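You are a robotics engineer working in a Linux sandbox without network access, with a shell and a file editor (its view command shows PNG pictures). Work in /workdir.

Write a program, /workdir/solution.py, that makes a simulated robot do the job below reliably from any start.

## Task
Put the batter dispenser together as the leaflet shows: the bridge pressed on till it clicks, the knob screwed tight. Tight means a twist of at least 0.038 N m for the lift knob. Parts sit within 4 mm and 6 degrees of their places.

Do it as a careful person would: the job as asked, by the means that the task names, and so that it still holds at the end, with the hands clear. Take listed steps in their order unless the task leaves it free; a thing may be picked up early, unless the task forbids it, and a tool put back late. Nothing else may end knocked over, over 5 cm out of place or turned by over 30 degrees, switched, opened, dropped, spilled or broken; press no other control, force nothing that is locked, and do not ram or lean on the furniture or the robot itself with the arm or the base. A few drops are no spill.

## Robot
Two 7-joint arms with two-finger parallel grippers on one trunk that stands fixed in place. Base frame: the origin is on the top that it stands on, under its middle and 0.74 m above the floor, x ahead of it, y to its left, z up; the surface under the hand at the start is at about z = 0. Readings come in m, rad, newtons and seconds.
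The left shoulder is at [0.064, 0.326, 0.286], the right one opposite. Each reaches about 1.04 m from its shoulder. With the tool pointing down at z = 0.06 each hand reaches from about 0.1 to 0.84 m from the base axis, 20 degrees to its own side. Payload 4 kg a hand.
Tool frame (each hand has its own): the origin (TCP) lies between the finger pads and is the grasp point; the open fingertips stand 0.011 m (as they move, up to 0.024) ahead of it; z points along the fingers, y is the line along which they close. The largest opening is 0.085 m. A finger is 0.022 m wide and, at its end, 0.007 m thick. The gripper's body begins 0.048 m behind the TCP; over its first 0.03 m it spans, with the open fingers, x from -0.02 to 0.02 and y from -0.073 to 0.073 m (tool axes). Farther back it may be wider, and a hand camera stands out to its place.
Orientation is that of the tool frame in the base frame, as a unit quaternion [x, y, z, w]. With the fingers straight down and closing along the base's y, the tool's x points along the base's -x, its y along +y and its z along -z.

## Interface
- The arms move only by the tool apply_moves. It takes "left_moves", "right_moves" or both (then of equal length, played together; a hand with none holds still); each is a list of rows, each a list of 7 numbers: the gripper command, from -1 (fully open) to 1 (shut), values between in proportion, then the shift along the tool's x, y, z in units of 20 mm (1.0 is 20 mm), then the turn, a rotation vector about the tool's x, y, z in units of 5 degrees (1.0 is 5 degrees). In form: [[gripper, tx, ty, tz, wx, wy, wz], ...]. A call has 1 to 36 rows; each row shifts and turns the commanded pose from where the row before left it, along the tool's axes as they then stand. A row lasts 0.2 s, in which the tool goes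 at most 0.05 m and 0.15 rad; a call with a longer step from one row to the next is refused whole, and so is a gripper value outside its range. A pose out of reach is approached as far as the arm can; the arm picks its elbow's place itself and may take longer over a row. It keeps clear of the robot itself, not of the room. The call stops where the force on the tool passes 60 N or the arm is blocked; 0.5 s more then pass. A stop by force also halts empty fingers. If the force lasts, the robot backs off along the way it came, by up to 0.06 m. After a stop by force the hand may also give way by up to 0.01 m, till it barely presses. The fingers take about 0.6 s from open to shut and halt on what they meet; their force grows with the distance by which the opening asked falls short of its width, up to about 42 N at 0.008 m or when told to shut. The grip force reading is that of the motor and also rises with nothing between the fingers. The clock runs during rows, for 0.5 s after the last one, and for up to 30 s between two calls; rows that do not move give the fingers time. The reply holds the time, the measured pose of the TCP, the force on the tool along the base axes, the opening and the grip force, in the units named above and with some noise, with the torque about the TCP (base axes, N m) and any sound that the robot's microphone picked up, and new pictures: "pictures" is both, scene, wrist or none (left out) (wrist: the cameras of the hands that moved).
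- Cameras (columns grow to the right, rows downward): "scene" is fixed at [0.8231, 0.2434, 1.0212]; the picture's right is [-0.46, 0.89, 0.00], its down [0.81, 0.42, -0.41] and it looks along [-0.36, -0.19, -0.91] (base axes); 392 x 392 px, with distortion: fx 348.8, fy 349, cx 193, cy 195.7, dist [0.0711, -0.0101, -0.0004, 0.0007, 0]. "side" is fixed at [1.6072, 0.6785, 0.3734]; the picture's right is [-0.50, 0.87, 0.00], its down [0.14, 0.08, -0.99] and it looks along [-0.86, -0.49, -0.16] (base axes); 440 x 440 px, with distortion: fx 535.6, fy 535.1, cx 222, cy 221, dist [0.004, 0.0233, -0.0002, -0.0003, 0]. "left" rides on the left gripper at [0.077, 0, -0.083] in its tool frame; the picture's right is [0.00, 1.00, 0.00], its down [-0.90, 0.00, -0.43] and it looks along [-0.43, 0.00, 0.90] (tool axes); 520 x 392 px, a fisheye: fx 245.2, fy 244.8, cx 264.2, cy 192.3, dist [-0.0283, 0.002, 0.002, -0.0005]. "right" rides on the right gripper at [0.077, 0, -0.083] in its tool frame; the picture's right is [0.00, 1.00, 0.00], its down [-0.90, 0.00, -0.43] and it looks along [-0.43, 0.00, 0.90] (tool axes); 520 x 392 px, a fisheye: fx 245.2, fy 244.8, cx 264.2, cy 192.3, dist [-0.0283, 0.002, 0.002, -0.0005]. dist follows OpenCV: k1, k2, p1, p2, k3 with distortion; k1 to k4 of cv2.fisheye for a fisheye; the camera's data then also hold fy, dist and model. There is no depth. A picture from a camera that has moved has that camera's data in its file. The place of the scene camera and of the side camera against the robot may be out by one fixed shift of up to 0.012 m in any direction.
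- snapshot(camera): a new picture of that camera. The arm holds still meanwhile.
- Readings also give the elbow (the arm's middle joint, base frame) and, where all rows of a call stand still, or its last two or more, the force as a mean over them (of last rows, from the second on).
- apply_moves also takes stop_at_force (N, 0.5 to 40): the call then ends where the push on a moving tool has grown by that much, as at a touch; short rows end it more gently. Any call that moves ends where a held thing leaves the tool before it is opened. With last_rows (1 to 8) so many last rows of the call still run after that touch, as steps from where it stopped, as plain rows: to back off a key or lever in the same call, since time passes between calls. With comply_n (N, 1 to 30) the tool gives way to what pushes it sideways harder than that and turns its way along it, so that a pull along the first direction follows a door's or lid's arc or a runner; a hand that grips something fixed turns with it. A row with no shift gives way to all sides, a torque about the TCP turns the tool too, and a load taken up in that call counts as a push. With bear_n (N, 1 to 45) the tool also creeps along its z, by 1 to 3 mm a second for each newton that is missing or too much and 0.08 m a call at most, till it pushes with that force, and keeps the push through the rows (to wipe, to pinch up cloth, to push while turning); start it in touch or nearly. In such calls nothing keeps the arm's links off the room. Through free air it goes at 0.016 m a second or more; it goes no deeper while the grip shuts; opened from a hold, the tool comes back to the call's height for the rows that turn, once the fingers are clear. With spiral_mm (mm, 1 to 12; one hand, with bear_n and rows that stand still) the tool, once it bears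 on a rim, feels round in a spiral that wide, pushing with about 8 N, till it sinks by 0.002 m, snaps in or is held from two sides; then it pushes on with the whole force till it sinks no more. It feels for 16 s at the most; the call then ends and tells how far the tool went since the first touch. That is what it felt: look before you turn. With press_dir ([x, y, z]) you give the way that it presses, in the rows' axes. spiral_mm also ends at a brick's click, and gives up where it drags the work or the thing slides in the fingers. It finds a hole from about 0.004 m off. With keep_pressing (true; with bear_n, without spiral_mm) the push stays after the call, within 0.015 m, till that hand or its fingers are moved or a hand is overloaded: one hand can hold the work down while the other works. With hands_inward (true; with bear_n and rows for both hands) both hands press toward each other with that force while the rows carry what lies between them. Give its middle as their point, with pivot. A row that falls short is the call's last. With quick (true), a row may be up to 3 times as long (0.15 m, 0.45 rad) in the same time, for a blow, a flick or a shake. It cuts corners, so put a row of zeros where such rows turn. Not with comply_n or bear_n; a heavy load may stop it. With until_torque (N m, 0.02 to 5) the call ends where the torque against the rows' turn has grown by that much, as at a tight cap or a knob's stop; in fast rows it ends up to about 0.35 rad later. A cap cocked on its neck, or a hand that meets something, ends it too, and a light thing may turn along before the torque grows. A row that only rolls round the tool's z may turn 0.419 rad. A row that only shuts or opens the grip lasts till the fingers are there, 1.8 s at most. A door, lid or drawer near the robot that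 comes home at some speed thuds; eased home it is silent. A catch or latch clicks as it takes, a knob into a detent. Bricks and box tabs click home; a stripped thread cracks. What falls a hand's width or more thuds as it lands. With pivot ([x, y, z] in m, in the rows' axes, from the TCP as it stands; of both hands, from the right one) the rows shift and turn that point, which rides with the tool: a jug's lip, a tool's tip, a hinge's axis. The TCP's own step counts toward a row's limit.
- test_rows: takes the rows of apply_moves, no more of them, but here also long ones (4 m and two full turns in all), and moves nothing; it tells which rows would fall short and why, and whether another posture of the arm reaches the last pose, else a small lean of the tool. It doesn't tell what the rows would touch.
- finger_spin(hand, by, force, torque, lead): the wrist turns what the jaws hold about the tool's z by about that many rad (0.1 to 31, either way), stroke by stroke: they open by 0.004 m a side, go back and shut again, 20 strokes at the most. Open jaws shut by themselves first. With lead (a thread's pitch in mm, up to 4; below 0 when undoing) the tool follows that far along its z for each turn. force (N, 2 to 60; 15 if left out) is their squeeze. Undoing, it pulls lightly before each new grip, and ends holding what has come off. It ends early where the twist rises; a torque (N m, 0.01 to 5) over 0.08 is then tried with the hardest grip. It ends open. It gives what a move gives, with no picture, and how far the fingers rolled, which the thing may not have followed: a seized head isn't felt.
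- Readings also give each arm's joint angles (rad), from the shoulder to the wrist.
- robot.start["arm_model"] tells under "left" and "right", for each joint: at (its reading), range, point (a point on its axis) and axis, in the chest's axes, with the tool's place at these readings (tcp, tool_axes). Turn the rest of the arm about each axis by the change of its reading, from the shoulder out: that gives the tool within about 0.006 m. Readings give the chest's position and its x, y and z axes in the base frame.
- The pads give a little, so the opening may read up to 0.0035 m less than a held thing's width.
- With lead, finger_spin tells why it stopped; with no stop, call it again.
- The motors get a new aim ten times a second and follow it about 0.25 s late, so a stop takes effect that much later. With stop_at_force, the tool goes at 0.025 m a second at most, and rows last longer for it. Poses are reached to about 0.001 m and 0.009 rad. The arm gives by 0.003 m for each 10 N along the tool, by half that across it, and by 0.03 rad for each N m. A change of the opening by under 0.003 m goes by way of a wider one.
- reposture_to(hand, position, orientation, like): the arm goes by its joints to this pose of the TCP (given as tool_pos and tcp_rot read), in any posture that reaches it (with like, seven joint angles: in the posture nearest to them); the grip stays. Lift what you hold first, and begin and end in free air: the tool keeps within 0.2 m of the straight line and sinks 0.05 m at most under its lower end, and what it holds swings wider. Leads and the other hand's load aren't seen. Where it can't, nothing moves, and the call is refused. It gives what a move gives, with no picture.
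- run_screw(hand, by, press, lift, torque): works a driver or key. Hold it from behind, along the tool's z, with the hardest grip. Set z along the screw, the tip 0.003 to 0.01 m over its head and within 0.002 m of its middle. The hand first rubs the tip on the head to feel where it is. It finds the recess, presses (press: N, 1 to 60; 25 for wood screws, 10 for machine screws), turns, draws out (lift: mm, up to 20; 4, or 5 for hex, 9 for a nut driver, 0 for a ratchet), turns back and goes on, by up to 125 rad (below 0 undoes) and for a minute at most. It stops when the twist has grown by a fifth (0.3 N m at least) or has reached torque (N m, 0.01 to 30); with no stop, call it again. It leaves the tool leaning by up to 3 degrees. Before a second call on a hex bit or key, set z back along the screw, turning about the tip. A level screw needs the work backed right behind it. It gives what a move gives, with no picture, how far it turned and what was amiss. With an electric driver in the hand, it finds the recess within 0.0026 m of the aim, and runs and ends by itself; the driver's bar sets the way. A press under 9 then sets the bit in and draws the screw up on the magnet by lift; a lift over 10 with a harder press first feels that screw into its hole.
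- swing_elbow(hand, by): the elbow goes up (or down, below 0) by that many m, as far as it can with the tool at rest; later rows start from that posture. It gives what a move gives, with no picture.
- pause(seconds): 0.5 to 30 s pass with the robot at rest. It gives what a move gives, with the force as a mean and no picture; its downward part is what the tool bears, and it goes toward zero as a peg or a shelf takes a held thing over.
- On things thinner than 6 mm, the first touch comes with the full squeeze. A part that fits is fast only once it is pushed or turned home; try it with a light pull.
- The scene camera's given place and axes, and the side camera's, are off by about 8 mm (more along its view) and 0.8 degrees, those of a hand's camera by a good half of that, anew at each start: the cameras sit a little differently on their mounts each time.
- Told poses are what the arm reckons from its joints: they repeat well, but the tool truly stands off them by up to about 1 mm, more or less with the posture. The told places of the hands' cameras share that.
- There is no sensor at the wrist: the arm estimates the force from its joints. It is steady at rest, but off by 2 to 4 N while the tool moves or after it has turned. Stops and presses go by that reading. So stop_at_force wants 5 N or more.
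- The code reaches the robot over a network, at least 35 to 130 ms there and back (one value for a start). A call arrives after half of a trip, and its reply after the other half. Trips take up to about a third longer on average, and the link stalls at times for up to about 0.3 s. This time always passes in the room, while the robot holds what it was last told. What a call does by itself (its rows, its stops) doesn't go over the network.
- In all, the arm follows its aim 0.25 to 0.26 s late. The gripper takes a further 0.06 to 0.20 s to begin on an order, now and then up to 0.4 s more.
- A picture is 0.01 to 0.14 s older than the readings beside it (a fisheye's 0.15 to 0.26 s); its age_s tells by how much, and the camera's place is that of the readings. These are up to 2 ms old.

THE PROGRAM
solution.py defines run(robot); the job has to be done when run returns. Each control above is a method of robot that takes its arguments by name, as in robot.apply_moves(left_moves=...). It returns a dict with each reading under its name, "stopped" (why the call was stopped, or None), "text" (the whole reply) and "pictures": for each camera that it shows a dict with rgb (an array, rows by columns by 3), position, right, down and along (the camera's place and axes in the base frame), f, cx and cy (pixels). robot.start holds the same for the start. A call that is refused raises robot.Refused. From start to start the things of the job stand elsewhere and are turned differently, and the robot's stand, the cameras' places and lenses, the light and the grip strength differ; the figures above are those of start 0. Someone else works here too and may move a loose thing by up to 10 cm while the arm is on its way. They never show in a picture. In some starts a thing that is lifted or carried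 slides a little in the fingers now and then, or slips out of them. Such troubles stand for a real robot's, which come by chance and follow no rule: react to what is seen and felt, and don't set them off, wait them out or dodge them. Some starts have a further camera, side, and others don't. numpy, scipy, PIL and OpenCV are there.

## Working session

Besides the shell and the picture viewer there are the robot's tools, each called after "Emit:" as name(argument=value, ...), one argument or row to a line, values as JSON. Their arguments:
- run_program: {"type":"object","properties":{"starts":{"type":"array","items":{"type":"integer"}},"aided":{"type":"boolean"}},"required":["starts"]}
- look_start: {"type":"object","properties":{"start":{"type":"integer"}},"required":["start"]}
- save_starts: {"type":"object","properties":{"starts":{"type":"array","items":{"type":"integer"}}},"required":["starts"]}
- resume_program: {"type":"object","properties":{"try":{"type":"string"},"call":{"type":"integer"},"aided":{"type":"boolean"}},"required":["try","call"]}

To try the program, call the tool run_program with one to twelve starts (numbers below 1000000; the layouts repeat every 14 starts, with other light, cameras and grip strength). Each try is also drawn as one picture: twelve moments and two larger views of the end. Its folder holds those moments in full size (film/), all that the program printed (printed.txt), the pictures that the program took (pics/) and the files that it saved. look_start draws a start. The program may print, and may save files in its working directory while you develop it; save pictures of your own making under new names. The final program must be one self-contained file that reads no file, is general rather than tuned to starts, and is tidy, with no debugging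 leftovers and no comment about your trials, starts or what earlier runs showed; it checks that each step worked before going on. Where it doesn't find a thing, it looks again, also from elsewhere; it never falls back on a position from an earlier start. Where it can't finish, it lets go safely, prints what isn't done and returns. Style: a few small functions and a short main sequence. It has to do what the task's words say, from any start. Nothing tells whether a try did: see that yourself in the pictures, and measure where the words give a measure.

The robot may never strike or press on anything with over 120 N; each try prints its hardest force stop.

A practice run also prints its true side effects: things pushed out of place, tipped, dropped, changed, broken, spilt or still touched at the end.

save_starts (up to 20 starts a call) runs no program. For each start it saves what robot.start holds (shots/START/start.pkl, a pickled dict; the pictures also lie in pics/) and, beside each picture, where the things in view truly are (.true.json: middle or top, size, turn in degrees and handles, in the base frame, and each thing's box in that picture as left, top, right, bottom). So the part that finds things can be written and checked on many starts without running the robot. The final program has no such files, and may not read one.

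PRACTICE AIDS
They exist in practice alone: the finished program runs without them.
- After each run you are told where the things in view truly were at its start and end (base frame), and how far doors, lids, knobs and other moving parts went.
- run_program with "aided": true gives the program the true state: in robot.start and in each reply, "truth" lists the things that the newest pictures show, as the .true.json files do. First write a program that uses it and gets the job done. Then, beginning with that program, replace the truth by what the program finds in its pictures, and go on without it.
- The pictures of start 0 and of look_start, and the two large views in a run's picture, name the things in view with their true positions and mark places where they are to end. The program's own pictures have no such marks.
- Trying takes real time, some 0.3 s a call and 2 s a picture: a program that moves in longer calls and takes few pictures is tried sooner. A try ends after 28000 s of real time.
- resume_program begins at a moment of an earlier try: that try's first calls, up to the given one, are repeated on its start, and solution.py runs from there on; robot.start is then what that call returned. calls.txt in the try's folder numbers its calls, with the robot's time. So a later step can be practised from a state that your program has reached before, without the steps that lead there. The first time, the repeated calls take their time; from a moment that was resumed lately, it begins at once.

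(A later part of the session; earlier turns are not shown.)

```bash
cd /workdir/dev; ls -la; wc -l p1.py p2.py p3.py tail.py; cat build.sh; cat p1.py
```

```text
total 192
drwxr-xr-x 2 agent agent  4096 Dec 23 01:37 .
drwxr-xr-x 7 agent agent  4096 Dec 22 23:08 ..
-rw-r--r-- 1 agent agent  2926 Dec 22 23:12 base.py
-rw-r--r-- 1 agent agent   184 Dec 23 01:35 build.sh
-rw-r--r-- 1 agent agent  2441 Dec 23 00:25 collect.py
-rw-r--r-- 1 agent agent  2705 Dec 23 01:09 dims.py
-rw-r--r-- 1 agent agent  1727 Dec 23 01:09 dims2.py
-rw-r--r-- 1 agent agent  1136 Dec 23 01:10 dims3.py
-rw-r--r-- 1 agent agent  1255 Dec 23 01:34 dims4.py
-rw-r--r-- 1 agent agent  5790 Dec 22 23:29 exp1.py
-rw-r--r-- 1 agent agent  5790 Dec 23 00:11 exp_head.py
-rw-r--r-- 1 agent agent   734 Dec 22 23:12 kin.py
-rw-r--r-- 1 agent agent   998 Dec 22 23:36 lm.py
-rw-r--r-- 1 agent agent  2178 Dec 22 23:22 m1.py
-rw-r--r-- 1 agent agent   667 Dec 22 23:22 m2.py
-rw-r--r-- 1 agent agent   593 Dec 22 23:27 m3.py
-rw-r--r-- 1 agent agent   256 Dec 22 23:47 m4.py
-rw-r--r-- 1 agent agent  1014 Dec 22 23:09 mont.py
-rw-r--r-- 1 agent agent  2140 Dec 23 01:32 off.py
-rw-r--r-- 1 agent agent 15175 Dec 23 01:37 p1.py
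-rw-r--r-- 1 agent agent  9490 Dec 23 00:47 p2.py
-rw-r--r-- 1 agent agent 18793 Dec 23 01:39 p3.py
-rw-r--r-- 1 agent agent   111 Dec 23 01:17 sub.py
-rw-r--r-- 1 agent agent   899 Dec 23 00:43 t1.py
-rw-r--r-- 1 agent agent  1602 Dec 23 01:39 t10.py
-rw-r--r-- 1 agent agent   956 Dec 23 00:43 t2.py
-rw-r--r-- 1 agent agent   773 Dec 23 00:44 t3.py
-rw-r--r-- 1 agent agent  1156 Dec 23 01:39 t4.py
-rw-r--r-- 1 agent agent   679 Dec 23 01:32 t5.py
-rw-r--r-- 1 agent agent   627 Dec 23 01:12 t6.py
-rw-r--r-- 1 agent agent  1061 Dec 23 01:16 t7.py
-rw-r--r-- 1 agent agent   870 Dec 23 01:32 t8.py
-rw-r--r-- 1 agent agent   989 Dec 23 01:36 t9.py
-rw-r--r-- 1 agent agent  4965 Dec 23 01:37 tail.py
-rw-r--r-- 1 agent agent  6834 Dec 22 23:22 vis0.py
  323 p1.py
  180 p2.py
  423 p3.py
   77 tail.py
 1003 total
cd /workdir/dev && cat p1.py p2.py p3.py tail.py > ../solution.py && echo "RESUME = ${1:-None}" >> ../solution.py && python -B -c "import ast;ast.parse(open('../solution.py').read())"
"""Puts the batter dispenser together, guided by the two hand cameras."""
from contextlib import suppress
from dataclasses import dataclass, field

import cv2
import numpy as np
from numpy.linalg import inv, norm
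from scipy.spatial import cKDTree
from scipy.spatial.transform import Rotation

X, Y, Z = np.eye(3)
ROUND = np.arange(24) * np.pi / 12


class Trouble(Exception):
    """A step did not work out."""


class Lost(Trouble):
    """A thing is not where it was taken to be."""


# ---------------------------------------------------------------- geometry

def pose(position=(0, 0, 0), rotation=(0, 0, 0)):
    T = np.eye(4)
    T[:3, :3] = Rotation.from_rotvec(rotation).as_matrix()
    T[:3, 3] = position
    return T


def turn(T):
    return Rotation.from_matrix(T[:3, :3]).as_rotvec()


def spin(angle):
    return pose(rotation=Z * angle)


def lifted(T, height):
    return pose(Z * height) @ T


def backed(T, distance):
    return T @ pose(-Z * distance)


def carry(T, points):
    return points @ T[:3, :3].T + T[:3, 3]


def heading(T):
    return np.arctan2(T[1, 0] - T[0, 1], T[0, 0] + T[1, 1])


def unit(v):
    return v / (norm(v, axis=-1, keepdims=True) + 1e-12)


def tool(position, yaw, tilt=0.0):
    """Fingers down with the camera toward yaw; tilt swings them toward the camera's side."""
    return pose(position, Z * yaw) @ pose(rotation=X * np.pi) @ pose(rotation=Y * tilt)


def pads(position, yaw, tilt=0.0):
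    """The tool pose that has the middle of the finger pads at this position."""
    return tool(position, yaw, tilt) @ pose(-0.012 * Z)


# ------------------------------------------------------------------- parts
# An edge is sampled as rows of: point, direction, and the normals of its two faces.

def line(p, q, first, second, step=0.006):
    p, q = np.array(p, float), np.array(q, float)
    n = max(3, int(norm(q - p) / step))
    points = p + np.outer((np.arange(n) + 1) / (n + 1), q - p)
    return np.stack(np.broadcast_arrays(points, unit(q - p), first, second), 1)


def circle(radius, z, side=1, face=1):
    n = int(np.clip(radius * 1600, 20, 56))
    a = np.arange(n) * 2 * np.pi / n
    out = np.c_[np.cos(a), np.sin(a), np.zeros(n)]
    return np.stack(np.broadcast_arrays(out * radius + Z * z, np.cross(Z, out), out * side, Z * face), 1)


def frame(hx, hy, z, y=0.0, side=1, face=1):
    half, middle = np.array([hx, hy, 0]), np.array([0, y, z])
    return np.concatenate([line(middle + (out - np.cross(Z, out)) * half, middle + (out + np.cross(Z, out)) * half,
                                out * side, Z * face, min(0.006, max(hx, hy) / 4.5)) for out in (X, Y, -X, -Y)])


def box(hx, hy, low, high, y=0.0):
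    corners = [line([i * hx, y + j * hy, low], [i * hx, y + j * hy, high], i * X, j * Y)
               for i in (-1, 1) for j in (-1, 1) if high - low > 0.015]
    return np.concatenate([frame(hx, hy, high, y), frame(hx, hy, low, y, face=0), *corners])


def flanks(radius, low, high, eye):
    """The two outline edges of an upright cylinder as seen from eye."""
    toward = unit(eye * [1, 1, 0])
    away = np.arccos(min(1, radius / np.hypot(*eye[:2])))
    outs = [spin(a)[:3, :3] @ toward * radius for a in (-away, away)]
    return np.concatenate([line(out + Z * low, out + Z * high, toward, toward, 0.003) for out in outs])


@dataclass(eq=False)
class Part:
    """A thing's shape and handling, in its own frame: origin under its axis, z up."""
    name: str
    lines: list
    tubes: list = field(default_factory=list)   # radius, low, high
    mouth: tuple = (0.0, -1.0)                  # radius and height of the opening of a vessel
    level: float = 0.0                          # height of the outline that is searched for
    outline: object = None
    aliases: tuple = ()                         # other poses that have much the same outline
    spins: object = (0.0,)                      # turns that leave it looking the same
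    grips: list = field(default_factory=list)   # y, lowest fingertip height, yaw of the hand
    tilts: tuple = (0, 15, 30, 45)
    width: float = 0.0
    pull: float = 0.02                          # how far it must rise to come free where it lies
    seat: float = 0.0                           # height of its foot in the finished dispenser

    def edges(self, eye=(0.3, 0, 0.3)):
        return np.concatenate(self.lines + [flanks(*tube, np.array(eye)) for tube in self.tubes])

    def shows(self, edges, eye):
        """Which of the edge samples can be seen from eye."""
        points, sight = edges[:, 0], unit(eye - edges[:, 0])

        def passes(radius, z):
            crossing = points + sight * ((z - points[:, 2]) / np.maximum(sight[:, 2], 1e-3))[:, None]
            return np.hypot(*crossing.T[:2]) < radius

        hidden = (points[:, 2] < self.mouth[1]) & (passes(*self.mouth) != (np.hypot(*points.T[:2]) < self.mouth[0]))
        for radius, low, _ in self.tubes:
            hidden |= (points[:, 2] < low) & passes(radius, low)
        return (np.einsum("nij,nj->ni", edges[:, 2:], sight).max(1) > 0.03) & ~hidden

    def holds(self):
        return [pads([0, y, low + 0.012 * np.cos(t) + 0.011 * np.sin(t)], yaw, t)
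                for y, low, yaw in self.grips for t in np.radians(self.tilts)]


POST = 0.080
STAND = Part("stand",
             [box(0.070, 0.085, 0, 0.012, 0.015), circle(0.031, 0.016), circle(0.0255, 0.016, -1),
              box(0.0117, 0.0117, 0.012, 0.140, POST), frame(0.0053, 0.0053, 0.178, POST)],
             level=0.012, outline=lambda x, y: (abs(x) < 0.070) & (abs(y - 0.015) < 0.085),
             aliases=(pose(Y * 0.03, Z * np.pi),))
BLOCK = Part("block", [box(0.065, 0.030, 0, 0.026)],
             level=0.026, outline=lambda x, y: (abs(x) < 0.065) & (abs(y) < 0.030), aliases=(spin(np.pi),))
CUP = Part("cup", [circle(0.0247, 0.030), circle(0.0247, 0, face=0), circle(0.0238, 0.001, -1)], [(0.0247, 0, 0.030)],
           mouth=(0.0243, 0.030),
           level=0.030, outline=lambda x, y: np.hypot(x, y) < 0.025,
           spins=ROUND, grips=[(0, 0.008, 0)], width=0.050, seat=0.012)
HOOP = Part("hoop",
            [circle(0.059, 0.010), circle(0.051, 0.010, -1), circle(0.059, 0.002, face=0), circle(0.051, 0.002, -1, 0),
             box(0.014, 0.014, 0, 0.034, POST), frame(0.0074, 0.0074, 0.034, POST, -1)],
            level=0.008, outline=lambda x, y: (abs(np.hypot(x, y) - 0.055) < 0.005) | (np.hypot(x, y - POST) < 0.016),
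            aliases=tuple(map(spin, (-0.4, -0.2, 0.2, 0.4))), grips=[(POST, 0.011, yaw) for yaw in ROUND[::6]], width=0.028, seat=0.140)
HOPPER = Part("hopper", [circle(0.051, 0.120), circle(0.049, 0.120, -1), circle(0.0576, 0.097),
                         circle(0.013, 0.0205), circle(0.0055, 0.0205, -1)],
              mouth=(0.050, 0.120),
              level=0.115, outline=lambda x, y: np.hypot(x, y) < 0.054,
              spins=ROUND, grips=[(-0.050, 0.102, 0), (0.050, 0.102, 0)], tilts=(0, 15, 30, 45, 55),
              width=0.005, pull=0.11, seat=0.053)
ROD = Part("rod", [circle(0.002, 0.176), circle(0.008, 0.078), circle(0.011, 0.019)], [(0.003, 0.080, 0.175)],
           spins=ROUND, grips=[(0, 0.130, 0)], width=0.006, pull=0.04, seat=0.057)
SPRING = Part("spring", [circle(0.006, 0.037), circle(0.006, 0, face=0)], [(0.006, 0, 0.037)],
              spins=ROUND, grips=[(0, 0.022, 0)], width=0.012, pull=0.04, seat=0.135)
BRIDGE = Part("bridge", [frame(0.0557, 0.009, 0.016), circle(0.011, 0.027), circle(0.0033, 0.027, -1)],
              level=0.016, outline=lambda x, y: (abs(x) < 0.0555) & (abs(y) < 0.009),
              spins=(0, np.pi), grips=[(0, 0.006, 0), (0, 0.0175, np.pi / 2)], width=0.021, seat=0.164)
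KNOB = Part("knob", [circle(0.012, 0.028), circle(0.0147, 0.0244), circle(0.0147, 0.013, face=0), circle(0.009, 0, face=0)],
            [(0.0147, 0.013, 0.0244)],
            level=0.028, outline=lambda x, y: np.hypot(x, y) < 0.015,
            spins=ROUND, grips=[(0, 0.010, 0)], width=0.030, seat=0.225)
TIP = Part("rod's tip", [circle(0.0021, 0.176)], [(0.003, 0.138, 0.175)])
ON_BLOCK = {KNOB: (0.042, 0, 0.026), SPRING: (0, 0, 0.026), ROD: (-0.042, 0, 0.008)}


# ------------------------------------------------------------------- robot

def beads(p, q, radius):
    """Spheres in a row, as x, y, z and radius."""
    n = int(norm(np.subtract(q, p)) / (0.8 * radius)) + 2
    return np.c_[np.linspace(p, q, n), np.full(n, radius)]


def gripper(opening):
    """Spheres that fill the hand, in the tool frame."""
    y = opening / 2 + 0.003
    return np.concatenate([
        *(beads([0, s * y, 0.013], [0, s * (y + 0.008), -0.025], 0.011) for s in (-1, 1)),
        beads([0, -0.045 - y / 6, -0.048], [0, 0.045 + y / 6, -0.048], 0.020), beads([0, -0.050, -0.080], [0, 0.050, -0.080], 0.022),
        beads([0, 0, -0.130], [0, 0, -0.310], 0.048), beads([0.085, 0, -0.100], [0.050, 0, -0.120], 0.025),
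        beads([-0.045, 0, -0.100], [-0.040, 0, -0.110], 0.025), beads([0.060, -0.030, -0.150], [0.060, 0.030, -0.150], 0.018)])


TRUNK = np.concatenate([box(0.105, 0.026, 0.090, 0.120)[:, 0] - 0.015 * X, line([0.02, 0, 0.12], [-0.13, 0, 0.74], X, X)[:, 0],
                        *(circle(0.055, z)[::2, 0] + [x, y, 0] for x, y, top in ((0, 0, 0.07), (0.06, 0.33, 0.3), (0.06, -0.33, 0.3))
                          for z in np.arange(0, top, 0.03))])
UPPER_ARM, FOREARM, WRIST = 0.4208, 0.3143, 0.3095


class Hand:
    def __init__(self, robot, name):
        self.robot, self.name, self.reply = robot, name, robot.start
        self.side = 1 if name == "left" else -1
        self.shoulder = np.array([0.06, 0.33 * self.side, 0.2857])
        self.room = 0.345             # how far to its side no wall can be in the arm's way
        self.command = -1.0
        self.mount = np.zeros(6)      # how the camera truly sits against its told place
        self.parked = False
        self.load = self.hold = None  # the part in the fingers, and the tool's pose in that part's frame

    def call(self, control, **arguments):
        """Gives the robot an order for this hand; tells why it was stopped, if it was."""
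        self.reply = getattr(self.robot, control)(**arguments)
        if self.load and self.read("grip_width") < 0.5 * self.load.width:
            part, self.load = self.load, None
            raise Lost(f"the {part.name} slipped out")
        return self.reply["stopped"]

    def read(self, key):
        return np.array(self.reply[f"{self.name}_{key}"])

    @property
    def pose(self):
        return pose(self.read("tool_pos"), Rotation.from_quat(self.read("tcp_rot")).as_rotvec())

    def posture(self, T):
        """Joint angles for a tool pose, with the elbow straight above the line from shoulder to wrist."""
        w = T[:3, 3] - WRIST * T[:3, 2] - self.shoulder
        azimuth = np.arctan2(w[1], w[0])
        elbow = np.arccos(np.clip((w @ w - UPPER_ARM ** 2 - FOREARM ** 2) / (2 * UPPER_ARM * FOREARM), -1, 1))
        lean = np.arctan2(np.hypot(*w[:2]), w[2]) - np.arctan2(FOREARM * np.sin(elbow), UPPER_ARM + FOREARM * np.cos(elbow))
        R = (pose(rotation=-Y * (lean + elbow)) @ spin(-azimuth) @ T @ spin(np.pi))[:3, :3]
        bend = np.arccos(np.clip(R[2, 2], -1, 1))
        wrist = min(([np.arctan2(s * R[1, 2], s * R[0, 2]), s * bend, np.arctan2(s * R[2, 1], -s * R[2, 0])] for s in (1, -1)),
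                    key=lambda q: 1.5 * abs(q[0]) + abs(q[2]))
        return np.array([-self.side * azimuth, lean, 0, elbow, self.side * wrist[0], wrist[1], self.side * wrist[2]])

    def bulge(self, T):
        """How far the elbow or the wrist sticks out sideways beyond both the hand and the room that is known."""
        q, wrist = self.posture(T), self.side * (T[1, 3] - WRIST * T[1, 2])
        return max(0.33 - UPPER_ARM * np.sin(q[0]) * np.sin(q[1]), wrist) - max(self.room, self.side * T[1, 3])

    def strain(self, T):
        """Zero where the arm is at ease, large toward the ends of its joints and where it bulges."""
        q = abs(self.posture(T))
        over = [8 * (q[0] - 1.45), 0.7 - q[3], 2 * (q[3] - 2.25), q[4] - 2.5, 0.45 - q[5], 2 * (q[5] - 1.8),
                2 * (q[6] - 2.7), 100 * self.bulge(T)]
        return 10 * np.maximum(over, 0).sum() + 100 * (not 0.15 < q[3] < 2.5)

    def within_reach(self, T):
        """The pose, moved level toward or from the shoulder till the elbow is not straight, folded or bulging."""
        out = unit((T[:3, 3] - WRIST * T[:3, 2] - self.shoulder) * [1, 1, 0])
        for _ in range(40):
            lean, _, elbow = self.posture(T)[1:4]
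            if 0.45 < elbow < 2.4 and (lean > 0 or self.bulge(T) < 0.005):
                break
            T = pose(out * 0.01 * np.sign(elbow - 1)) @ T
        return T

    def play(self, steps, **options):
        """Runs steps, each a pose relative to the last; tells why they were stopped, if they were."""
        rows = [[self.command, *(T[:3, 3] / 0.02).tolist(), *(np.degrees(turn(T)) / 5).tolist()] for T in steps]
        for i in range(0, len(rows), 36):
            if self.call("apply_moves", **{f"{self.name}_moves": rows[i:i + 36]}, **options):
                break
        return self.reply["stopped"]

    def move(self, T, step=0.03, **options):
        """Goes straight to a pose, in steps of at most this length."""
        way = inv(self.pose) @ T
        n = int(max(norm(way[:3, 3]) / step, norm(turn(way)) / 0.13)) + 1
        path = [pose(way[:3, 3] * i / n, turn(way) * i / n) for i in range(n + 1)]
        return self.play([inv(a) @ b for a, b in zip(path, path[1:])], **options)

    def settle(self, T):
        """Takes out what is left of the way to a pose."""
        for _ in range(2):
            if norm((self.pose - T)[:3, 3]) > 0.0004:
                self.move(T)

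    def grip(self, opening):
        self.command = float(np.clip(1 - 2 * opening / 0.085, -1, 1))
        self.play([pose()])
        return float(self.read("grip_width"))

    def swing(self, T):
        """Goes to a pose in free air by the joints, by way of the ready pose if the direct way is refused."""
        def go(U):
            self.parked = False
            self.call("reposture_to", hand=self.name, position=U[:3, 3].tolist(), like=self.posture(U).tolist(),
                      orientation=Rotation.from_matrix(U[:3, :3]).as_quat().tolist())
        try:
            go(T)
        except self.robot.Refused:
            go(tool([0.38, 0.27 * self.side, 0.50], 0))
            go(T)

    def rise(self, height):
        if self.pose[2, 3] < height - 0.01:
            self.move(self.within_reach(lifted(self.pose, height - self.pose[2, 3])))

    def travel(self, T, height=0.32):
        """Goes to a pose over everything that stands on the table."""
        self.rise(height)
        self.swing(self.within_reach(lifted(T, max(0, height - T[2, 3]))))
        return self.move(T, stop_at_force=12)

    def park(self):
        if not self.parked:
            self.rise(0.32)
            self.swing(tool([0.44, 0.30 * self.side, 0.88], 0, 1.2))
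            self.parked = True

    def look(self):
        self.call("pause", seconds=0.5)
        return View(self, self.robot.snapshot(camera=self.name)["pictures"][self.name])
```

```bash
cd /workdir/dev; cat p2.py
```

```text
# ------------------------------------------------------------------ vision

def sample(image, pixels, outside=0.0):
    pixels = pixels.astype(np.float32)
    return cv2.remap(image, pixels[..., 0], pixels[..., 1], cv2.INTER_LINEAR, borderValue=(outside,) * 3)


def chroma(image):
    return image / (image.sum(-1, keepdims=True) + 1e-3) - 1 / 3


class View:
    """One picture of a hand camera, with a mask of the pixels that the hand does not cover."""

    def __init__(self, hand, picture):
        self.hand, self.lens, self.tool = hand, picture, hand.pose
        axes = np.array([picture["right"], picture["down"], picture["along"]]).T
        self.told = pose(picture["position"], Rotation.from_matrix(axes).as_rotvec())
        self.image = cv2.GaussianBlur(picture["rgb"].astype(np.float32), (0, 0), 0.7)
        rows, columns = np.indices(self.image.shape[:2])
        self.clear = np.uint8((np.hypot(columns - picture["cx"], rows - picture["cy"]) < 0.98 * picture["f"]))
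        self.clear[:3] = self.clear[-3:] = 0
        self.grain = 2 + 2 * np.median(norm(np.diff(self.image, axis=1), axis=2)[self.clear[:, 1:] > 0])
        y = hand.read("grip_width") / 2
        for side in (-1, 1):
            for corners in ([(y, 0.024), (y + 0.008, 0.024), (y, -0.020), (y + 0.016, -0.020)],
                            [(y, -0.016), (y + 0.022, -0.012), (0.005, -0.055), (0.075, -0.055)],
                            [(0, -0.045), (0.075, -0.055), (0, -0.080), (0.075, -0.080)]):
                points = [(x * (0.012 if z > -0.03 else 0.022), side * v, z) for v, z in corners for x in (-1, 1)]
                self.clear = self.without(carry(self.tool, np.array(points)), self.clear)
        self.free = self.clear        # less what the hand holds

    def camera(self, change=np.zeros(6)):
        mount = self.hand.mount + change
        return self.told @ pose(mount[:3], mount[3:])

    def project(self, points, camera=None):
        camera = self.camera() if camera is None else camera
        p = (points - camera[:3, 3]) @ camera[:3, :3]
        angle = np.arctan2(np.hypot(p[..., 0], p[..., 1]), p[..., 2])
        radius = angle * np.polyval([*self.lens["dist"][::-1], 1], angle ** 2)
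        return unit(p[..., :2]) * radius[..., None] * [self.lens["f"], self.lens["fy"]] + [self.lens["cx"], self.lens["cy"]]

    def without(self, points, mask):
        """The mask less what a body with these corner points covers."""
        hull = cv2.convexHull(np.int32(self.project(points).round()))
        return cv2.polylines(cv2.fillConvexPoly(mask.copy(), hull, 0), [hull], True, 0, 3)

    def slopes(self, pixels, normals, offsets):
        """How steeply the colour changes across each edge sample, at these offsets from it."""
        spots = pixels[:, None] + offsets[:, None] * normals[:, None]
        step = 0.5 * normals[:, None]
        return norm(sample(self.image, spots + step) - sample(self.image, spots - step), axis=2) / self.grain


def ground(middle, half, step):
    return np.stack(np.meshgrid(*(c + np.arange(-half, half + step / 2, step) for c in middle[:2]), [0.0], indexing="ij"), -1)[:, :, 0]


def top_view(views, grid):
    """For each view: the chroma at the grid's points, and how well the view shows them."""
    colours, weights = [], []
    for view in views:
        pixels, sight = view.project(grid), view.camera()[:3, 3] - grid
        colours.append(chroma(sample(view.image, pixels)))
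        weights.append(sample(view.clear, pixels) * np.maximum(sight[..., 2], 0) / norm(sight, axis=-1) ** 2)
    return np.array(colours), np.array(weights)


def bare_colour(views):
    """The chroma of the table: the commonest tint in front of the robot that is not grey."""
    colours, weights = top_view(views, ground([0.3, 0], 0.25, 0.01))
    tints = colours[(weights > 0) & (norm(colours, axis=-1) > 0.04)]
    return np.median(tints[unit(tints) @ unit(np.median(tints, axis=0)) > 0.9], axis=0)


def cover(views, grid, table):
    """For each view: how unlike the bare table the grid's points look (0 to 1), and the weight of that."""
    colours, weights = top_view(views, grid)
    return np.clip(2 - 2.5 * colours @ table / (table @ table), 0, 1), weights


def outlines(part, views, table, middle, half, count):
    """The poses at which the part's outline best matches what covers the table, best first."""
    step = 0.004
    grid = ground(middle, half + 0.12, step) + Z * part.level
    covered, weights = cover(views, grid, table)
    covered = np.float32(((covered * weights).sum(0) + 0.05) / (weights.sum(0) + 0.1))
    patch = ground([0, 0], 0.152, step)
    yaws = np.arange(0, 2 * np.pi, np.pi / 24 if len(part.spins) < 3 else 7)
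    scores = []
    for yaw in yaws:
        inside = np.float32(part.outline(*np.moveaxis(carry(spin(-yaw), patch), -1, 0)[:2]))
        around = cv2.dilate(inside, cv2.getStructuringElement(cv2.MORPH_ELLIPSE, (9, 9))) - inside
        scores.append(cv2.filter2D(covered, -1, inside / inside.sum() - around / around.sum()))
    best, turn = np.max(scores, 0), np.argmax(scores, 0)
    best[abs(grid - middle)[..., :2].max(-1) > half] = -1
    found = []
    for _ in range(count):
        cell = np.unravel_index(best.argmax(), best.shape)
        found.append((best[cell], pose(grid[cell] * [1, 1, 0], Z * yaws[turn[cell]])))
        best[norm(grid - grid[cell], axis=-1) < 0.05] = -1
    return found


def trace(view, layers, T, spread, mask):
    """The visible edge samples of layered parts at pose T: pixels, normals, and the pixel shift per unknown."""
    camera, rows = view.camera(), []
    for part, place in layers[::-1]:
        eye = carry(inv(T @ place), camera[:3, 3])
        edges = part.edges(eye)
        points = carry(place, edges[:, 0])
        shown = part.shows(edges, eye) & (sample(mask, view.project(carry(T, points))[None])[0] > 0)
        rows.append(np.stack([points, points + 1e-4 * edges[:, 1] @ place[:3, :3].T], 1)[shown])
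        mask = view.without(carry(T, points), mask)
    points = np.concatenate(rows)
    pixels, ahead = np.moveaxis(view.project(carry(T, points)), 1, 0)
    normals = unit(ahead - pixels)[:, ::-1] * [1, -1]
    shifts = [view.project(carry(T @ pose(d[:3], d[3:6]), points[:, 0]), view.camera(d[6:])) - pixels
              for d in 1e-3 * np.diag(spread)[spread > 0]]
    return pixels, normals, 1e3 * np.einsum("knj,nj->nk", shifts, normals)


def fit(views, layers, T, spread, carried=False):
    """Moves a pose till the parts' edges lie on those of the pictures.

    spread tells how far off it may be: shift and turn in its own axes, then (to calibrate) those of the
    camera. A carried pose is one in the tool frame. Gives the pose and the share of edges that were found.
    """
    spread = np.pad(np.array(spread, float), (0, 12 - len(spread)))
    total, random = np.zeros(np.count_nonzero(spread)), np.random.default_rng(0)
    for stage, reach in enumerate((16, 8, 2.5, 2, 1.5, 1.5)):
        offsets = np.arange(-reach, reach + 0.1, 0.5)
        slopes, shifts = [], []
        for view in views:
            pixels, normals, shift = trace(view, layers, view.tool @ T if carried else T, spread,
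                                           view.clear if carried else view.free)
            if len(pixels):
                slopes.append(view.slopes(pixels, normals, offsets))
                shifts.append(shift)
        if sum(map(len, slopes)) < 12:
            return T, 0.0
        slopes, shifts = np.concatenate(slopes), np.concatenate(shifts)
        if stage < 2:
            step = best_trial(slopes, shifts, total, 0.3 ** stage, random)
        else:
            step, share = least_squares(slopes, shifts, total, offsets)
        total += step
        change = np.zeros(12)
        change[spread > 0] = step * spread[spread > 0]
        T = T @ pose(change[:3], change[3:6])
        views[0].hand.mount += change[6:]
    return T, share


def best_trial(slopes, shifts, total, width, random):
    """The step, out of ever narrower random draws, that puts the most edge under the samples."""
    strength = np.float32(slopes ** 2 / (slopes ** 2 + 4))
    best, scatter = np.zeros(len(total)), width * np.eye(len(total))
    for blur in (2.5, 1.5, 1):
        soft = cv2.GaussianBlur(strength, (0, 1), blur)
        trials = best + np.r_[[0 * best], random.normal(size=(1500, len(best))) @ scatter]
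        columns = np.clip(2 * trials @ shifts.T + slopes.shape[1] / 2, 0, slopes.shape[1] - 1).astype(int)
        merit = soft[np.arange(len(soft)), columns].mean(1) - 0.004 * ((total + trials) ** 2).sum(1)
        ranked = trials[np.argsort(-merit)]
        best, scatter = ranked[0], np.linalg.cholesky(np.cov(ranked[:60].T) + 1e-6 * np.eye(len(best))).T
    return best


def least_squares(slopes, shifts, total, offsets):
    """The step that draws each sample to its nearest edge, and the share of samples that lie on one."""
    before, here, after = slopes[:, :-2], slopes[:, 1:-1], slopes[:, 2:]
    places = offsets[1:-1] + 0.25 * (before - after) / np.minimum(before - 2 * here + after, -1e-6)
    weights = ((here >= before) & (here > after)) * np.clip(here - 0.7, 0, 2) / 2 / (1 + (2.5 * places / offsets[-1]) ** 2)
    nearest = np.arange(len(slopes)), weights.argmax(1)
    weight, place = weights[nearest], places[nearest]
    step = np.linalg.solve(shifts.T @ (shifts * weight[:, None]) + np.eye(len(total)), shifts.T @ (weight * place) - total)
    return step, float(np.mean(weight > 0.1))
```

```bash
cd /workdir/dev; cat p3.py
```

```text
# ------------------------------------------------------------------- bench

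class Bench:
    """The two hands, and what is known about the things on the table."""

    def __init__(self, robot):
        self.robot = robot
        self.hands = [Hand(robot, "left"), Hand(robot, "right")]
        self.at = {}
        self.riders = {STAND: {}, BLOCK: {part: pose(place) for part, place in ON_BLOCK.items()}}
        self.table = self.clutter = None

    def other(self, hand):
        return self.hands[hand is self.hands[0]]

    def carrier(self, part):
        return next((base for base, riders in self.riders.items() if part in riders), part)

    def forget(self, part):
        for places in (self.at, *self.riders.values()):
            places.pop(part, None)

    def where(self, part):
        base = self.carrier(part)
        return self.at[base] @ self.riders.get(base, {}).get(part, pose())

    def layers(self, thing):
        return [(thing, pose()), *self.riders.get(thing, {}).items()]

    def points(self, without=None):
        """Points on the trunk and on the things that have been found; the mounted rod is never in the way."""
        return np.concatenate([TRUNK, *(carry(T @ place, part.edges()[:, 0]) for thing, T in self.at.items()
                                        for part, place in self.layers(thing)
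                                        if part is not without and (thing, part) != (STAND, ROD))])

    def search(self, thing, views, middle=(0.45, 0, 0), half=0.6):
        """The best match of a thing within a square of the table, and the share of its edges that were found."""
        starts = outlines(thing, views, self.table, middle, half, 4)
        starts += [(score, T @ alias) for score, T in starts for alias in thing.aliases]
        fits = [(score, *fit(views, self.layers(thing), T, leeway(thing, 0.008))) for score, T in starts]
        return max(fits, key=lambda f: 0.5 * f[0] + f[2])[1:]

    def locate(self, thing, views):
        """Updates a thing's pose from close views, also if it has been moved; gives how far it went."""
        before = self.at[thing]
        T, share = fit(views, self.layers(thing), before, leeway(thing, 0.003))
        if share < 0.85:
            T, share = clearly_better((T, share), self.search(thing, views, before[:3, 3], 0.14))
        note("locate", thing, T, share)
        if share < 0.55:
            raise Lost(f"the {thing.name} is not where it was")
        self.at[thing] = T
        return norm((T - before)[:3, 3])

    def survey(self):
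        """Pictures of the whole table, with both arms parked afterwards."""
        views = []
        for hand in self.hands:
            hand.rise(0.32)
            for yaw, tilt in ((2.1, 0), (0, 0), (0, 0.7), (-1.6, 0.3)):
                hand.swing(tool([0.38 + 0.1 * tilt, (0.22 + 0.12 * tilt) * hand.side, 0.5], yaw * hand.side, tilt))
                views.append(hand.look())
            hand.park()
        self.table = bare_colour(views)
        return views

    def calibrate(self, hand):
        """Finds how the hand's camera truly sits, from views of the stand with the wrist turned four ways."""
        for _ in range(3):
            middle = carry(self.at[STAND], np.array([0, 0.015, 0.30]))
            azimuth, views = np.arctan2(*(middle - hand.shoulder)[1::-1]), []
            for angle in (-2.4, -0.8, 0.8, 2.4):
                hand.swing(hand.within_reach(tool(middle, azimuth + angle * hand.side)))
                views.append(hand.look())
            hand.mount[:] = 0
            T, share = fit(views, self.layers(STAND), self.at[STAND], leeway(STAND, 0.004) + [0.004, 0.004] + [0.008] * 4)
            note("calibrate", STAND, T, share)
            if share > 0.8:
                self.at[STAND] = T
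                hand.park()
                return views
            hand.mount[:] = 0
            self.at[STAND] = self.search(STAND, views[-2:])[0]
        raise Trouble("the stand was not seen well enough")

    def take_stock(self, views, things):
        """Finds the things in the views, and notes as clutter whatever else hides the table."""
        for thing in things:
            self.at[thing], share = self.search(thing, views)
            note("stock", thing, self.at[thing], share)
        grid = ground([0.45, 0], 0.8, 0.01)
        covered, weights = cover(views, grid, self.table)
        bare = ((covered < 0.5) & (weights > 0)).any(0)
        beyond = grid[0, bare[abs(grid[:, 0, 0] - 0.15) < 0.2].mean(0) < 0.3, 1]
        for hand in self.hands:
            hand.room = max(hand.room, min(abs(beyond[beyond * hand.side > 0.33]), default=0.8) - 0.095)
        cells = grid[~bare]
        cells = cells[cKDTree(self.points()[:, :2]).query(cells[:, :2])[0] > 0.035]
        self.clutter = cKDTree(np.concatenate([cells + Z * z for z in np.arange(0.02, 0.27, 0.04)]))

    def efforts(self, hand, part, paths):
        """For each path of tool poses: how hard it is on the arm, and how close the hand comes to things."""
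        body, known, costs = gripper(part.width + 0.02), cKDTree(self.points(part)), []
        margin = np.minimum(2 * body[:, 3] - 0.015, 0.03)
        for path in paths:
            cost = hand.strain(path[0]) + hand.strain(path[-1]) + 20 * (1 + path[0][2, 2])
            for T in path if cost < 100 else ():
                for tree, weight in ((known, 3), (self.clutter, 0.5)):
                    gaps = tree.query(carry(T, body[:, :3]), distance_upper_bound=0.1)[0] - body[:, 3]
                    cost += weight * (np.clip(1 - gaps / margin, 0, 2) ** 3).sum()
            costs.append(cost if cost < 100 else cost + 1000)
        return np.array(costs)

    def easiest(self, hand, part, T, hold, rise, back=0.0):
        """Among the poses of the part that look like T, the one that suits the hand best, with its cost."""
        alike = [T @ spin(angle) for angle in part.spins]
        costs = self.efforts(hand, part, [[U @ hold, *(backed(lifted(U @ hold, rise * f), back * f) for f in (0.3, 0.6, 1)),
                                           lifted(U @ hold, rise)] for U in alike])
        return costs.min(), alike[costs.argmin()]

    def seat(self, hand, part, hold):
        return self.easiest(hand, part, lifted(self.at[STAND], part.seat), hold, max(0.06, 0.2 - part.seat))

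    def rod_holds(self, hand):
        """The paths to a level grip on the rod between bridge and knob, each with its cost, best first."""
        poses = [pads([*self.where(ROD)[:2, 3], 0.207], yaw, np.pi / 2) for yaw in ROUND]
        paths = [[lifted(backed(T, 0.10), 0.06), backed(T, 0.06), T] for T in poses]
        return sorted(zip(self.efforts(hand, ROD, paths), paths), key=lambda choice: choice[0])

    def free_spot(self):
        """A clear place on the table that both hands reach."""
        cells = ground([0.35, 0], 0.25, 0.01).reshape(-1, 3)
        room = cKDTree(np.r_[self.points(), self.clutter.data][:, :2]).query(cells[:, :2])[0]
        return pose(cells[np.argmax(np.minimum(room, 0.1) - 0.1 * norm(cells - [0.32, 0, 0], axis=1))])

    def plan(self, part, spot=None):
        """The best way to take the part to its seat, or to a spot: cost, hand, hold and the part's pose."""
        choices = []
        for hand in self.hands:
            screwing = part is KNOB and spot is None
            extra = hand.parked + (max(0, self.rod_holds(self.other(hand))[0][0] - 20) if screwing else 0)
            for hold in part.holds()[:1] if screwing else part.holds():
                cost, T = self.easiest(hand, part, self.where(part), hold, part.pull, 0.08)
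                cost += (self.seat(hand, part, hold) if spot is None else self.easiest(hand, part, spot, hold, 0.08))[0]
                choices.append((cost + extra, hand, hold, T))
        note("plan", part, choices)
        return min(choices, key=lambda choice: choice[0])


def clearly_better(first, second):
    """Of two fits, the second only if it explains the pictures clearly better."""
    return second if second[1] > first[1] + 0.05 else first


def leeway(thing, shift):
    """How far off the pose of a thing that stands on the table may be."""
    return [shift, shift, 0.004 * (thing is HOPPER), 0, 0, 20 * shift * (len(thing.spins) < 3)]


# ------------------------------------------------------------------- steps

def approach(bench, part, spot):
    """Brings an open hand round the part, looking at it on the way; gives the hand."""
    thing = bench.carrier(part)
    for _ in range(4):
        hand, hold, T = bench.plan(part, spot)[1:]
        bench.other(hand).park()
        hand.grip(0.085)
        hand.travel(backed(T @ hold, 0.10))
        for back in (0.10, 0.05):
            hand.move(backed(T @ hold, back), stop_at_force=10)
            moved = bench.locate(thing, [hand.look()])
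            T = min((bench.where(part) @ spin(angle) for angle in part.spins), key=lambda U: norm(turn(inv(T) @ U)))
            if moved > 0.025:
                break
        else:
            hand.grip(part.width + 0.025)
            if not hand.move(T @ hold, 0.005, stop_at_force=7):
                hand.settle(T @ hold)
                hand.hold = hold
                return hand
        hand.move(backed(hand.pose, 0.05))
    raise Trouble(f"the hand did not get to the {part.name}")


def fetch(bench, part, spot=None):
    """Picks the part up and lifts it clear; gives the hand that holds it."""
    hand = approach(bench, part, spot)
    width = hand.grip(0)
    note("gripped", part, hand)
    if abs(width - part.width) > 0.0035:
        raise Lost(f"the fingers missed the {part.name}")
    hand.load = part
    bench.forget(part)
    hand.move(lifted(hand.pose, part.pull), 0.01)
    hand.move(hand.within_reach(backed(hand.pose, 0.06)))
    return hand


def in_hand(hand, views):
    """Corrects the hold by what the views show; the held part is then masked out of them."""
    middle = pose(0.012 * Z)
    layers = [(hand.load, inv(hand.hold @ middle))]
    T, share = clearly_better(*(fit(views, layers, middle, [x, 0.0003, z, 0.005, tilt, 0.005], carried=True)
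                                for x, z, tilt in ((0.001, 0.0003, 0.008), (0.004, 0.004, 0.08))))
    hand.hold = inv(T @ layers[0][1])
    note("in hand", hand.load, views[-1].tool @ inv(hand.hold), share, T)
    for view in views:
        view.free = view.without(carry(view.tool @ inv(hand.hold), hand.load.edges()[:, 0]), view.clear)


def flanking_views(hand, T):
    """Two pictures from either side of a tool pose."""
    ahead, views = unit(T[:3, 0] * [1, 1, 0]), []
    for side in (-1, 1):
        hand.move(hand.within_reach(pose(0.06 * side * np.cross(Z, ahead) - 0.03 * ahead + 0.01 * Z) @ T))
        views.append(hand.look())
    return views


def refine(bench, views, part, spread, shape=None):
    """Refits a part that is on the stand; gives the share of its edges that were found."""
    T, share = fit(views, [(shape or part, pose())], bench.where(part), spread)
    note("refine", part, T, share)
    if share > 0.5:
        bench.riders[STAND][part] = inv(bench.at[STAND]) @ T
    return share


def aim(bench, hand):
    """Carries the held part to above its place; gives its pose when mounted, and views of that place."""
    part = hand.load
    clear = 0.255 if ROD in bench.riders[STAND] else 0.2
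    for _ in range(3):
        goal = bench.seat(hand, part, hand.hold)[1]
        if part is KNOB:
            goal = goal @ spin(hand.side * hand.posture(goal @ hand.hold)[6] + 2.5)
        hover = lifted(goal, clear - part.seat) @ hand.hold
        hand.travel(hand.within_reach(hover), 0.31 + hand.hold[2, 3])
        views, before = flanking_views(hand, hover), bench.at[STAND]
        in_hand(hand, views)
        if bench.locate(STAND, views) < 0.02:
            return bench.at[STAND] @ inv(before) @ goal, views
    raise Trouble("the stand does not stay in place")


def centred(goal, T, height=0.0):
    """The goal, moved level onto the point at this height on the axis of T."""
    return pose((carry(T, Z * height) - goal[:3, 3]) * [1, 1, 0]) @ goal


def lower(hand, target, force=6):
    """Goes down to just under the target or till it touches; gives the height that is left."""
    if hand.pose[2, 3] < target[2, 3] + 0.05 or not hand.move(lifted(target, 0.045), 0.005, stop_at_force=force):
        hand.move(lifted(target, -0.003), 0.002, stop_at_force=force)
    return hand.pose[2, 3] - target[2, 3]


def set_down(hand, goal, slack):
    """Lowers the held part to within slack of the goal, feeling round for the way in wherever it is stopped."""
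    target = goal @ hand.hold
    for width in (2, 3, 5):
        if lower(hand, target) < slack:
            return note("down", hand.load, hand, target)
        note("stuck", hand.load, hand, target)
        hand.play([pose()] * 8, bear_n=12, spiral_mm=width, press_dir=(-hand.pose[2, :3]).tolist())
        note("felt", hand.load, hand, target)
        if hand.pose[2, 3] - target[2, 3] < slack:
            return
        target = centred(target, hand.pose)
    raise Trouble(f"the {hand.load.name} does not go in")


def over_tip(bench, hand, goal, views):
    """Brings the held part just over the rod's tip; gives its pose when it stands on the tip."""
    if refine(bench, views, ROD, [0.0003, 0.0003, 0.0005, 0.012, 0.012], TIP) < 0.5:
        raise Trouble("the rod's tip was not seen")
    start = lifted(centred(goal, bench.where(ROD), 0.176), 0.233 - goal[2, 3])
    hand.move(lifted(start, 0.012) @ hand.hold)
    hand.settle(lifted(start, 0.008) @ hand.hold)
    return start


def steady_rod(bench, helper):
    """Takes the rod in a level grip above the bridge, so that it cannot turn."""
    helper.grip(0.05)
    for _, (far, near, T) in bench.rod_holds(helper)[:3]:
        with suppress(bench.robot.Refused):
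            helper.swing(far)
            break
    else:
        raise Trouble("the second hand cannot get to the rod")
    helper.move(near, stop_at_force=10)
    rod, share = fit([helper.look()], [(TIP, pose())], bench.where(ROD), [0.0015, 0.0015])
    note("helper", ROD, rod, share)
    T = pose((carry(rod, 0.15 * Z) - carry(T, 0.012 * Z)) * [1, 1, 0]) @ T
    helper.grip(0.03)
    helper.move(T, 0.005, stop_at_force=8)
    helper.settle(T)
    width = helper.grip(0)
    note("gripped", ROD, helper)
    if abs(width - ROD.width) > 0.003:
        raise Trouble("the second hand missed the rod")


def screw(bench, hand):
    """Screws the knob, which rests on the rod's tip, tight while the other hand holds the rod."""
    helper = bench.other(hand)
    try:
        steady_rod(bench, helper)
        hand.play([spin(0.25)] * 20, bear_n=6)
        note("rolled", KNOB, hand)
        down = hand.pose
        caught = hand.move(lifted(down, 0.005), 0.0007, stop_at_force=6)
        note("pulled", KNOB, hand)
        if not caught:
            raise Trouble("the thread did not catch")
        hand.move(down)
        hand.load, stops = None, 0
        for _ in range(8):
            hand.call("finger_spin", hand=hand.name, by=20, force=15, torque=0.055, lead=1.0)
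            note("spun", KNOB, hand)
            stops += "twist" in hand.reply["text"]
            if stops == 2:
                return
        raise Trouble("the knob does not get tight")
    finally:
        if not helper.parked:
            helper.grip(0.03)
            helper.move(backed(helper.pose, 0.06))
            helper.move(lifted(backed(helper.pose, 0.04), 0.06))
            helper.park()


def insert(bench, hand):
    """Puts the held part in its place; gives that place."""
    part = hand.load
    goal, views = aim(bench, hand)
    if part in (HOPPER, ROD, BRIDGE):
        base = HOOP if part is HOPPER else HOPPER
        refine(bench, views, base, [0.001, 0.001, 0.001, 0.005, 0.005, 0.01 * (base is HOOP)])
        goal = centred(goal, bench.where(base), {HOPPER: 0, ROD: 0.02, BRIDGE: 0.12}[part])
    if part is KNOB:
        lower(hand, lifted(over_tip(bench, hand, goal, views), -0.003) @ hand.hold)
        note("on tip", KNOB, hand)
        screw(bench, hand)
    elif part in (SPRING, BRIDGE):
        set_down(hand, lifted(over_tip(bench, hand, goal, views), -0.025), 0.004)
        set_down(hand, *((goal, 0.0025) if part is BRIDGE else (lifted(goal, 0.013), 0.02)))
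    else:
        hand.move(centred(hand.pose, goal @ hand.hold))
        set_down(hand, goal, 0.0025 if part is CUP else 0.006)
    return goal


def let_go(hand, part):
    hand.load = None
    hand.grip(part.width + 0.02)
    hand.move(lifted(hand.pose, 0.06), 0.01)


def check(bench, hand, part, goal):
    """Looks at the part from above, and takes it as mounted if it sits right."""
    hand.rise(0.27)
    hand.grip(0.085)
    above = goal @ hand.hold
    views = flanking_views(hand, lifted(above, max(0.10, 0.27 - above[2, 3])))
    bench.riders[STAND][part] = inv(bench.at[STAND]) @ goal
    refine(bench, views, part, [0.001, 0.001, 0.002, 0.012, 0.012, 0.02 * (len(part.spins) < 3)])


def relay(bench, part):
    """Sets the part down on a clear spot, from where it can be taken in a better way."""
    spot = bench.free_spot()
    hand = fetch(bench, part, spot)
    spot = bench.easiest(hand, part, spot, hand.hold, 0.08)[1]
    hand.travel(lifted(spot @ hand.hold, 0.05), 0.31 + hand.hold[2, 3])
    lower(hand, spot @ hand.hold)
    bench.at[part] = spot
    let_go(hand, part)


def recover(bench, part):
    """Draws the hands clear and, unless one still holds the part, looks over the table again."""
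    for hand in bench.hands:
        if not hand.parked and not hand.load:
            let_go(hand, part)
        hand.rise(0.32)
    if not any(hand.load for hand in bench.hands):
        raise Trouble("dev: stop here")


def mount(bench, part):
    """Takes a part to its place, starting over where a step fails."""
    for _ in range(4):
        try:
            hand = next((hand for hand in bench.hands if hand.load), None)
            if not hand:
                if bench.plan(part)[0] > 100:
                    relay(bench, part)
                hand = fetch(bench, part)
            goal = insert(bench, hand)
            let_go(hand, part)
            return check(bench, hand, part, goal)
        except Trouble as trouble:
            print(f"Trying again: {trouble}.")
            recover(bench, part)
    raise Trouble(f"the {part.name} could not be mounted")


def run(robot):
    bench = Bench(robot)
    views = bench.survey()
    bench.at[STAND] = bench.search(STAND, views)[0]
    for hand in bench.hands:
        views += bench.calibrate(hand)
    bench.take_stock(views, (BLOCK, CUP, HOOP, HOPPER, BRIDGE))
    for part in (CUP, HOOP, HOPPER, ROD, SPRING, BRIDGE, KNOB):
        mount(bench, part)
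    for hand in bench.hands:
        hand.park()
```

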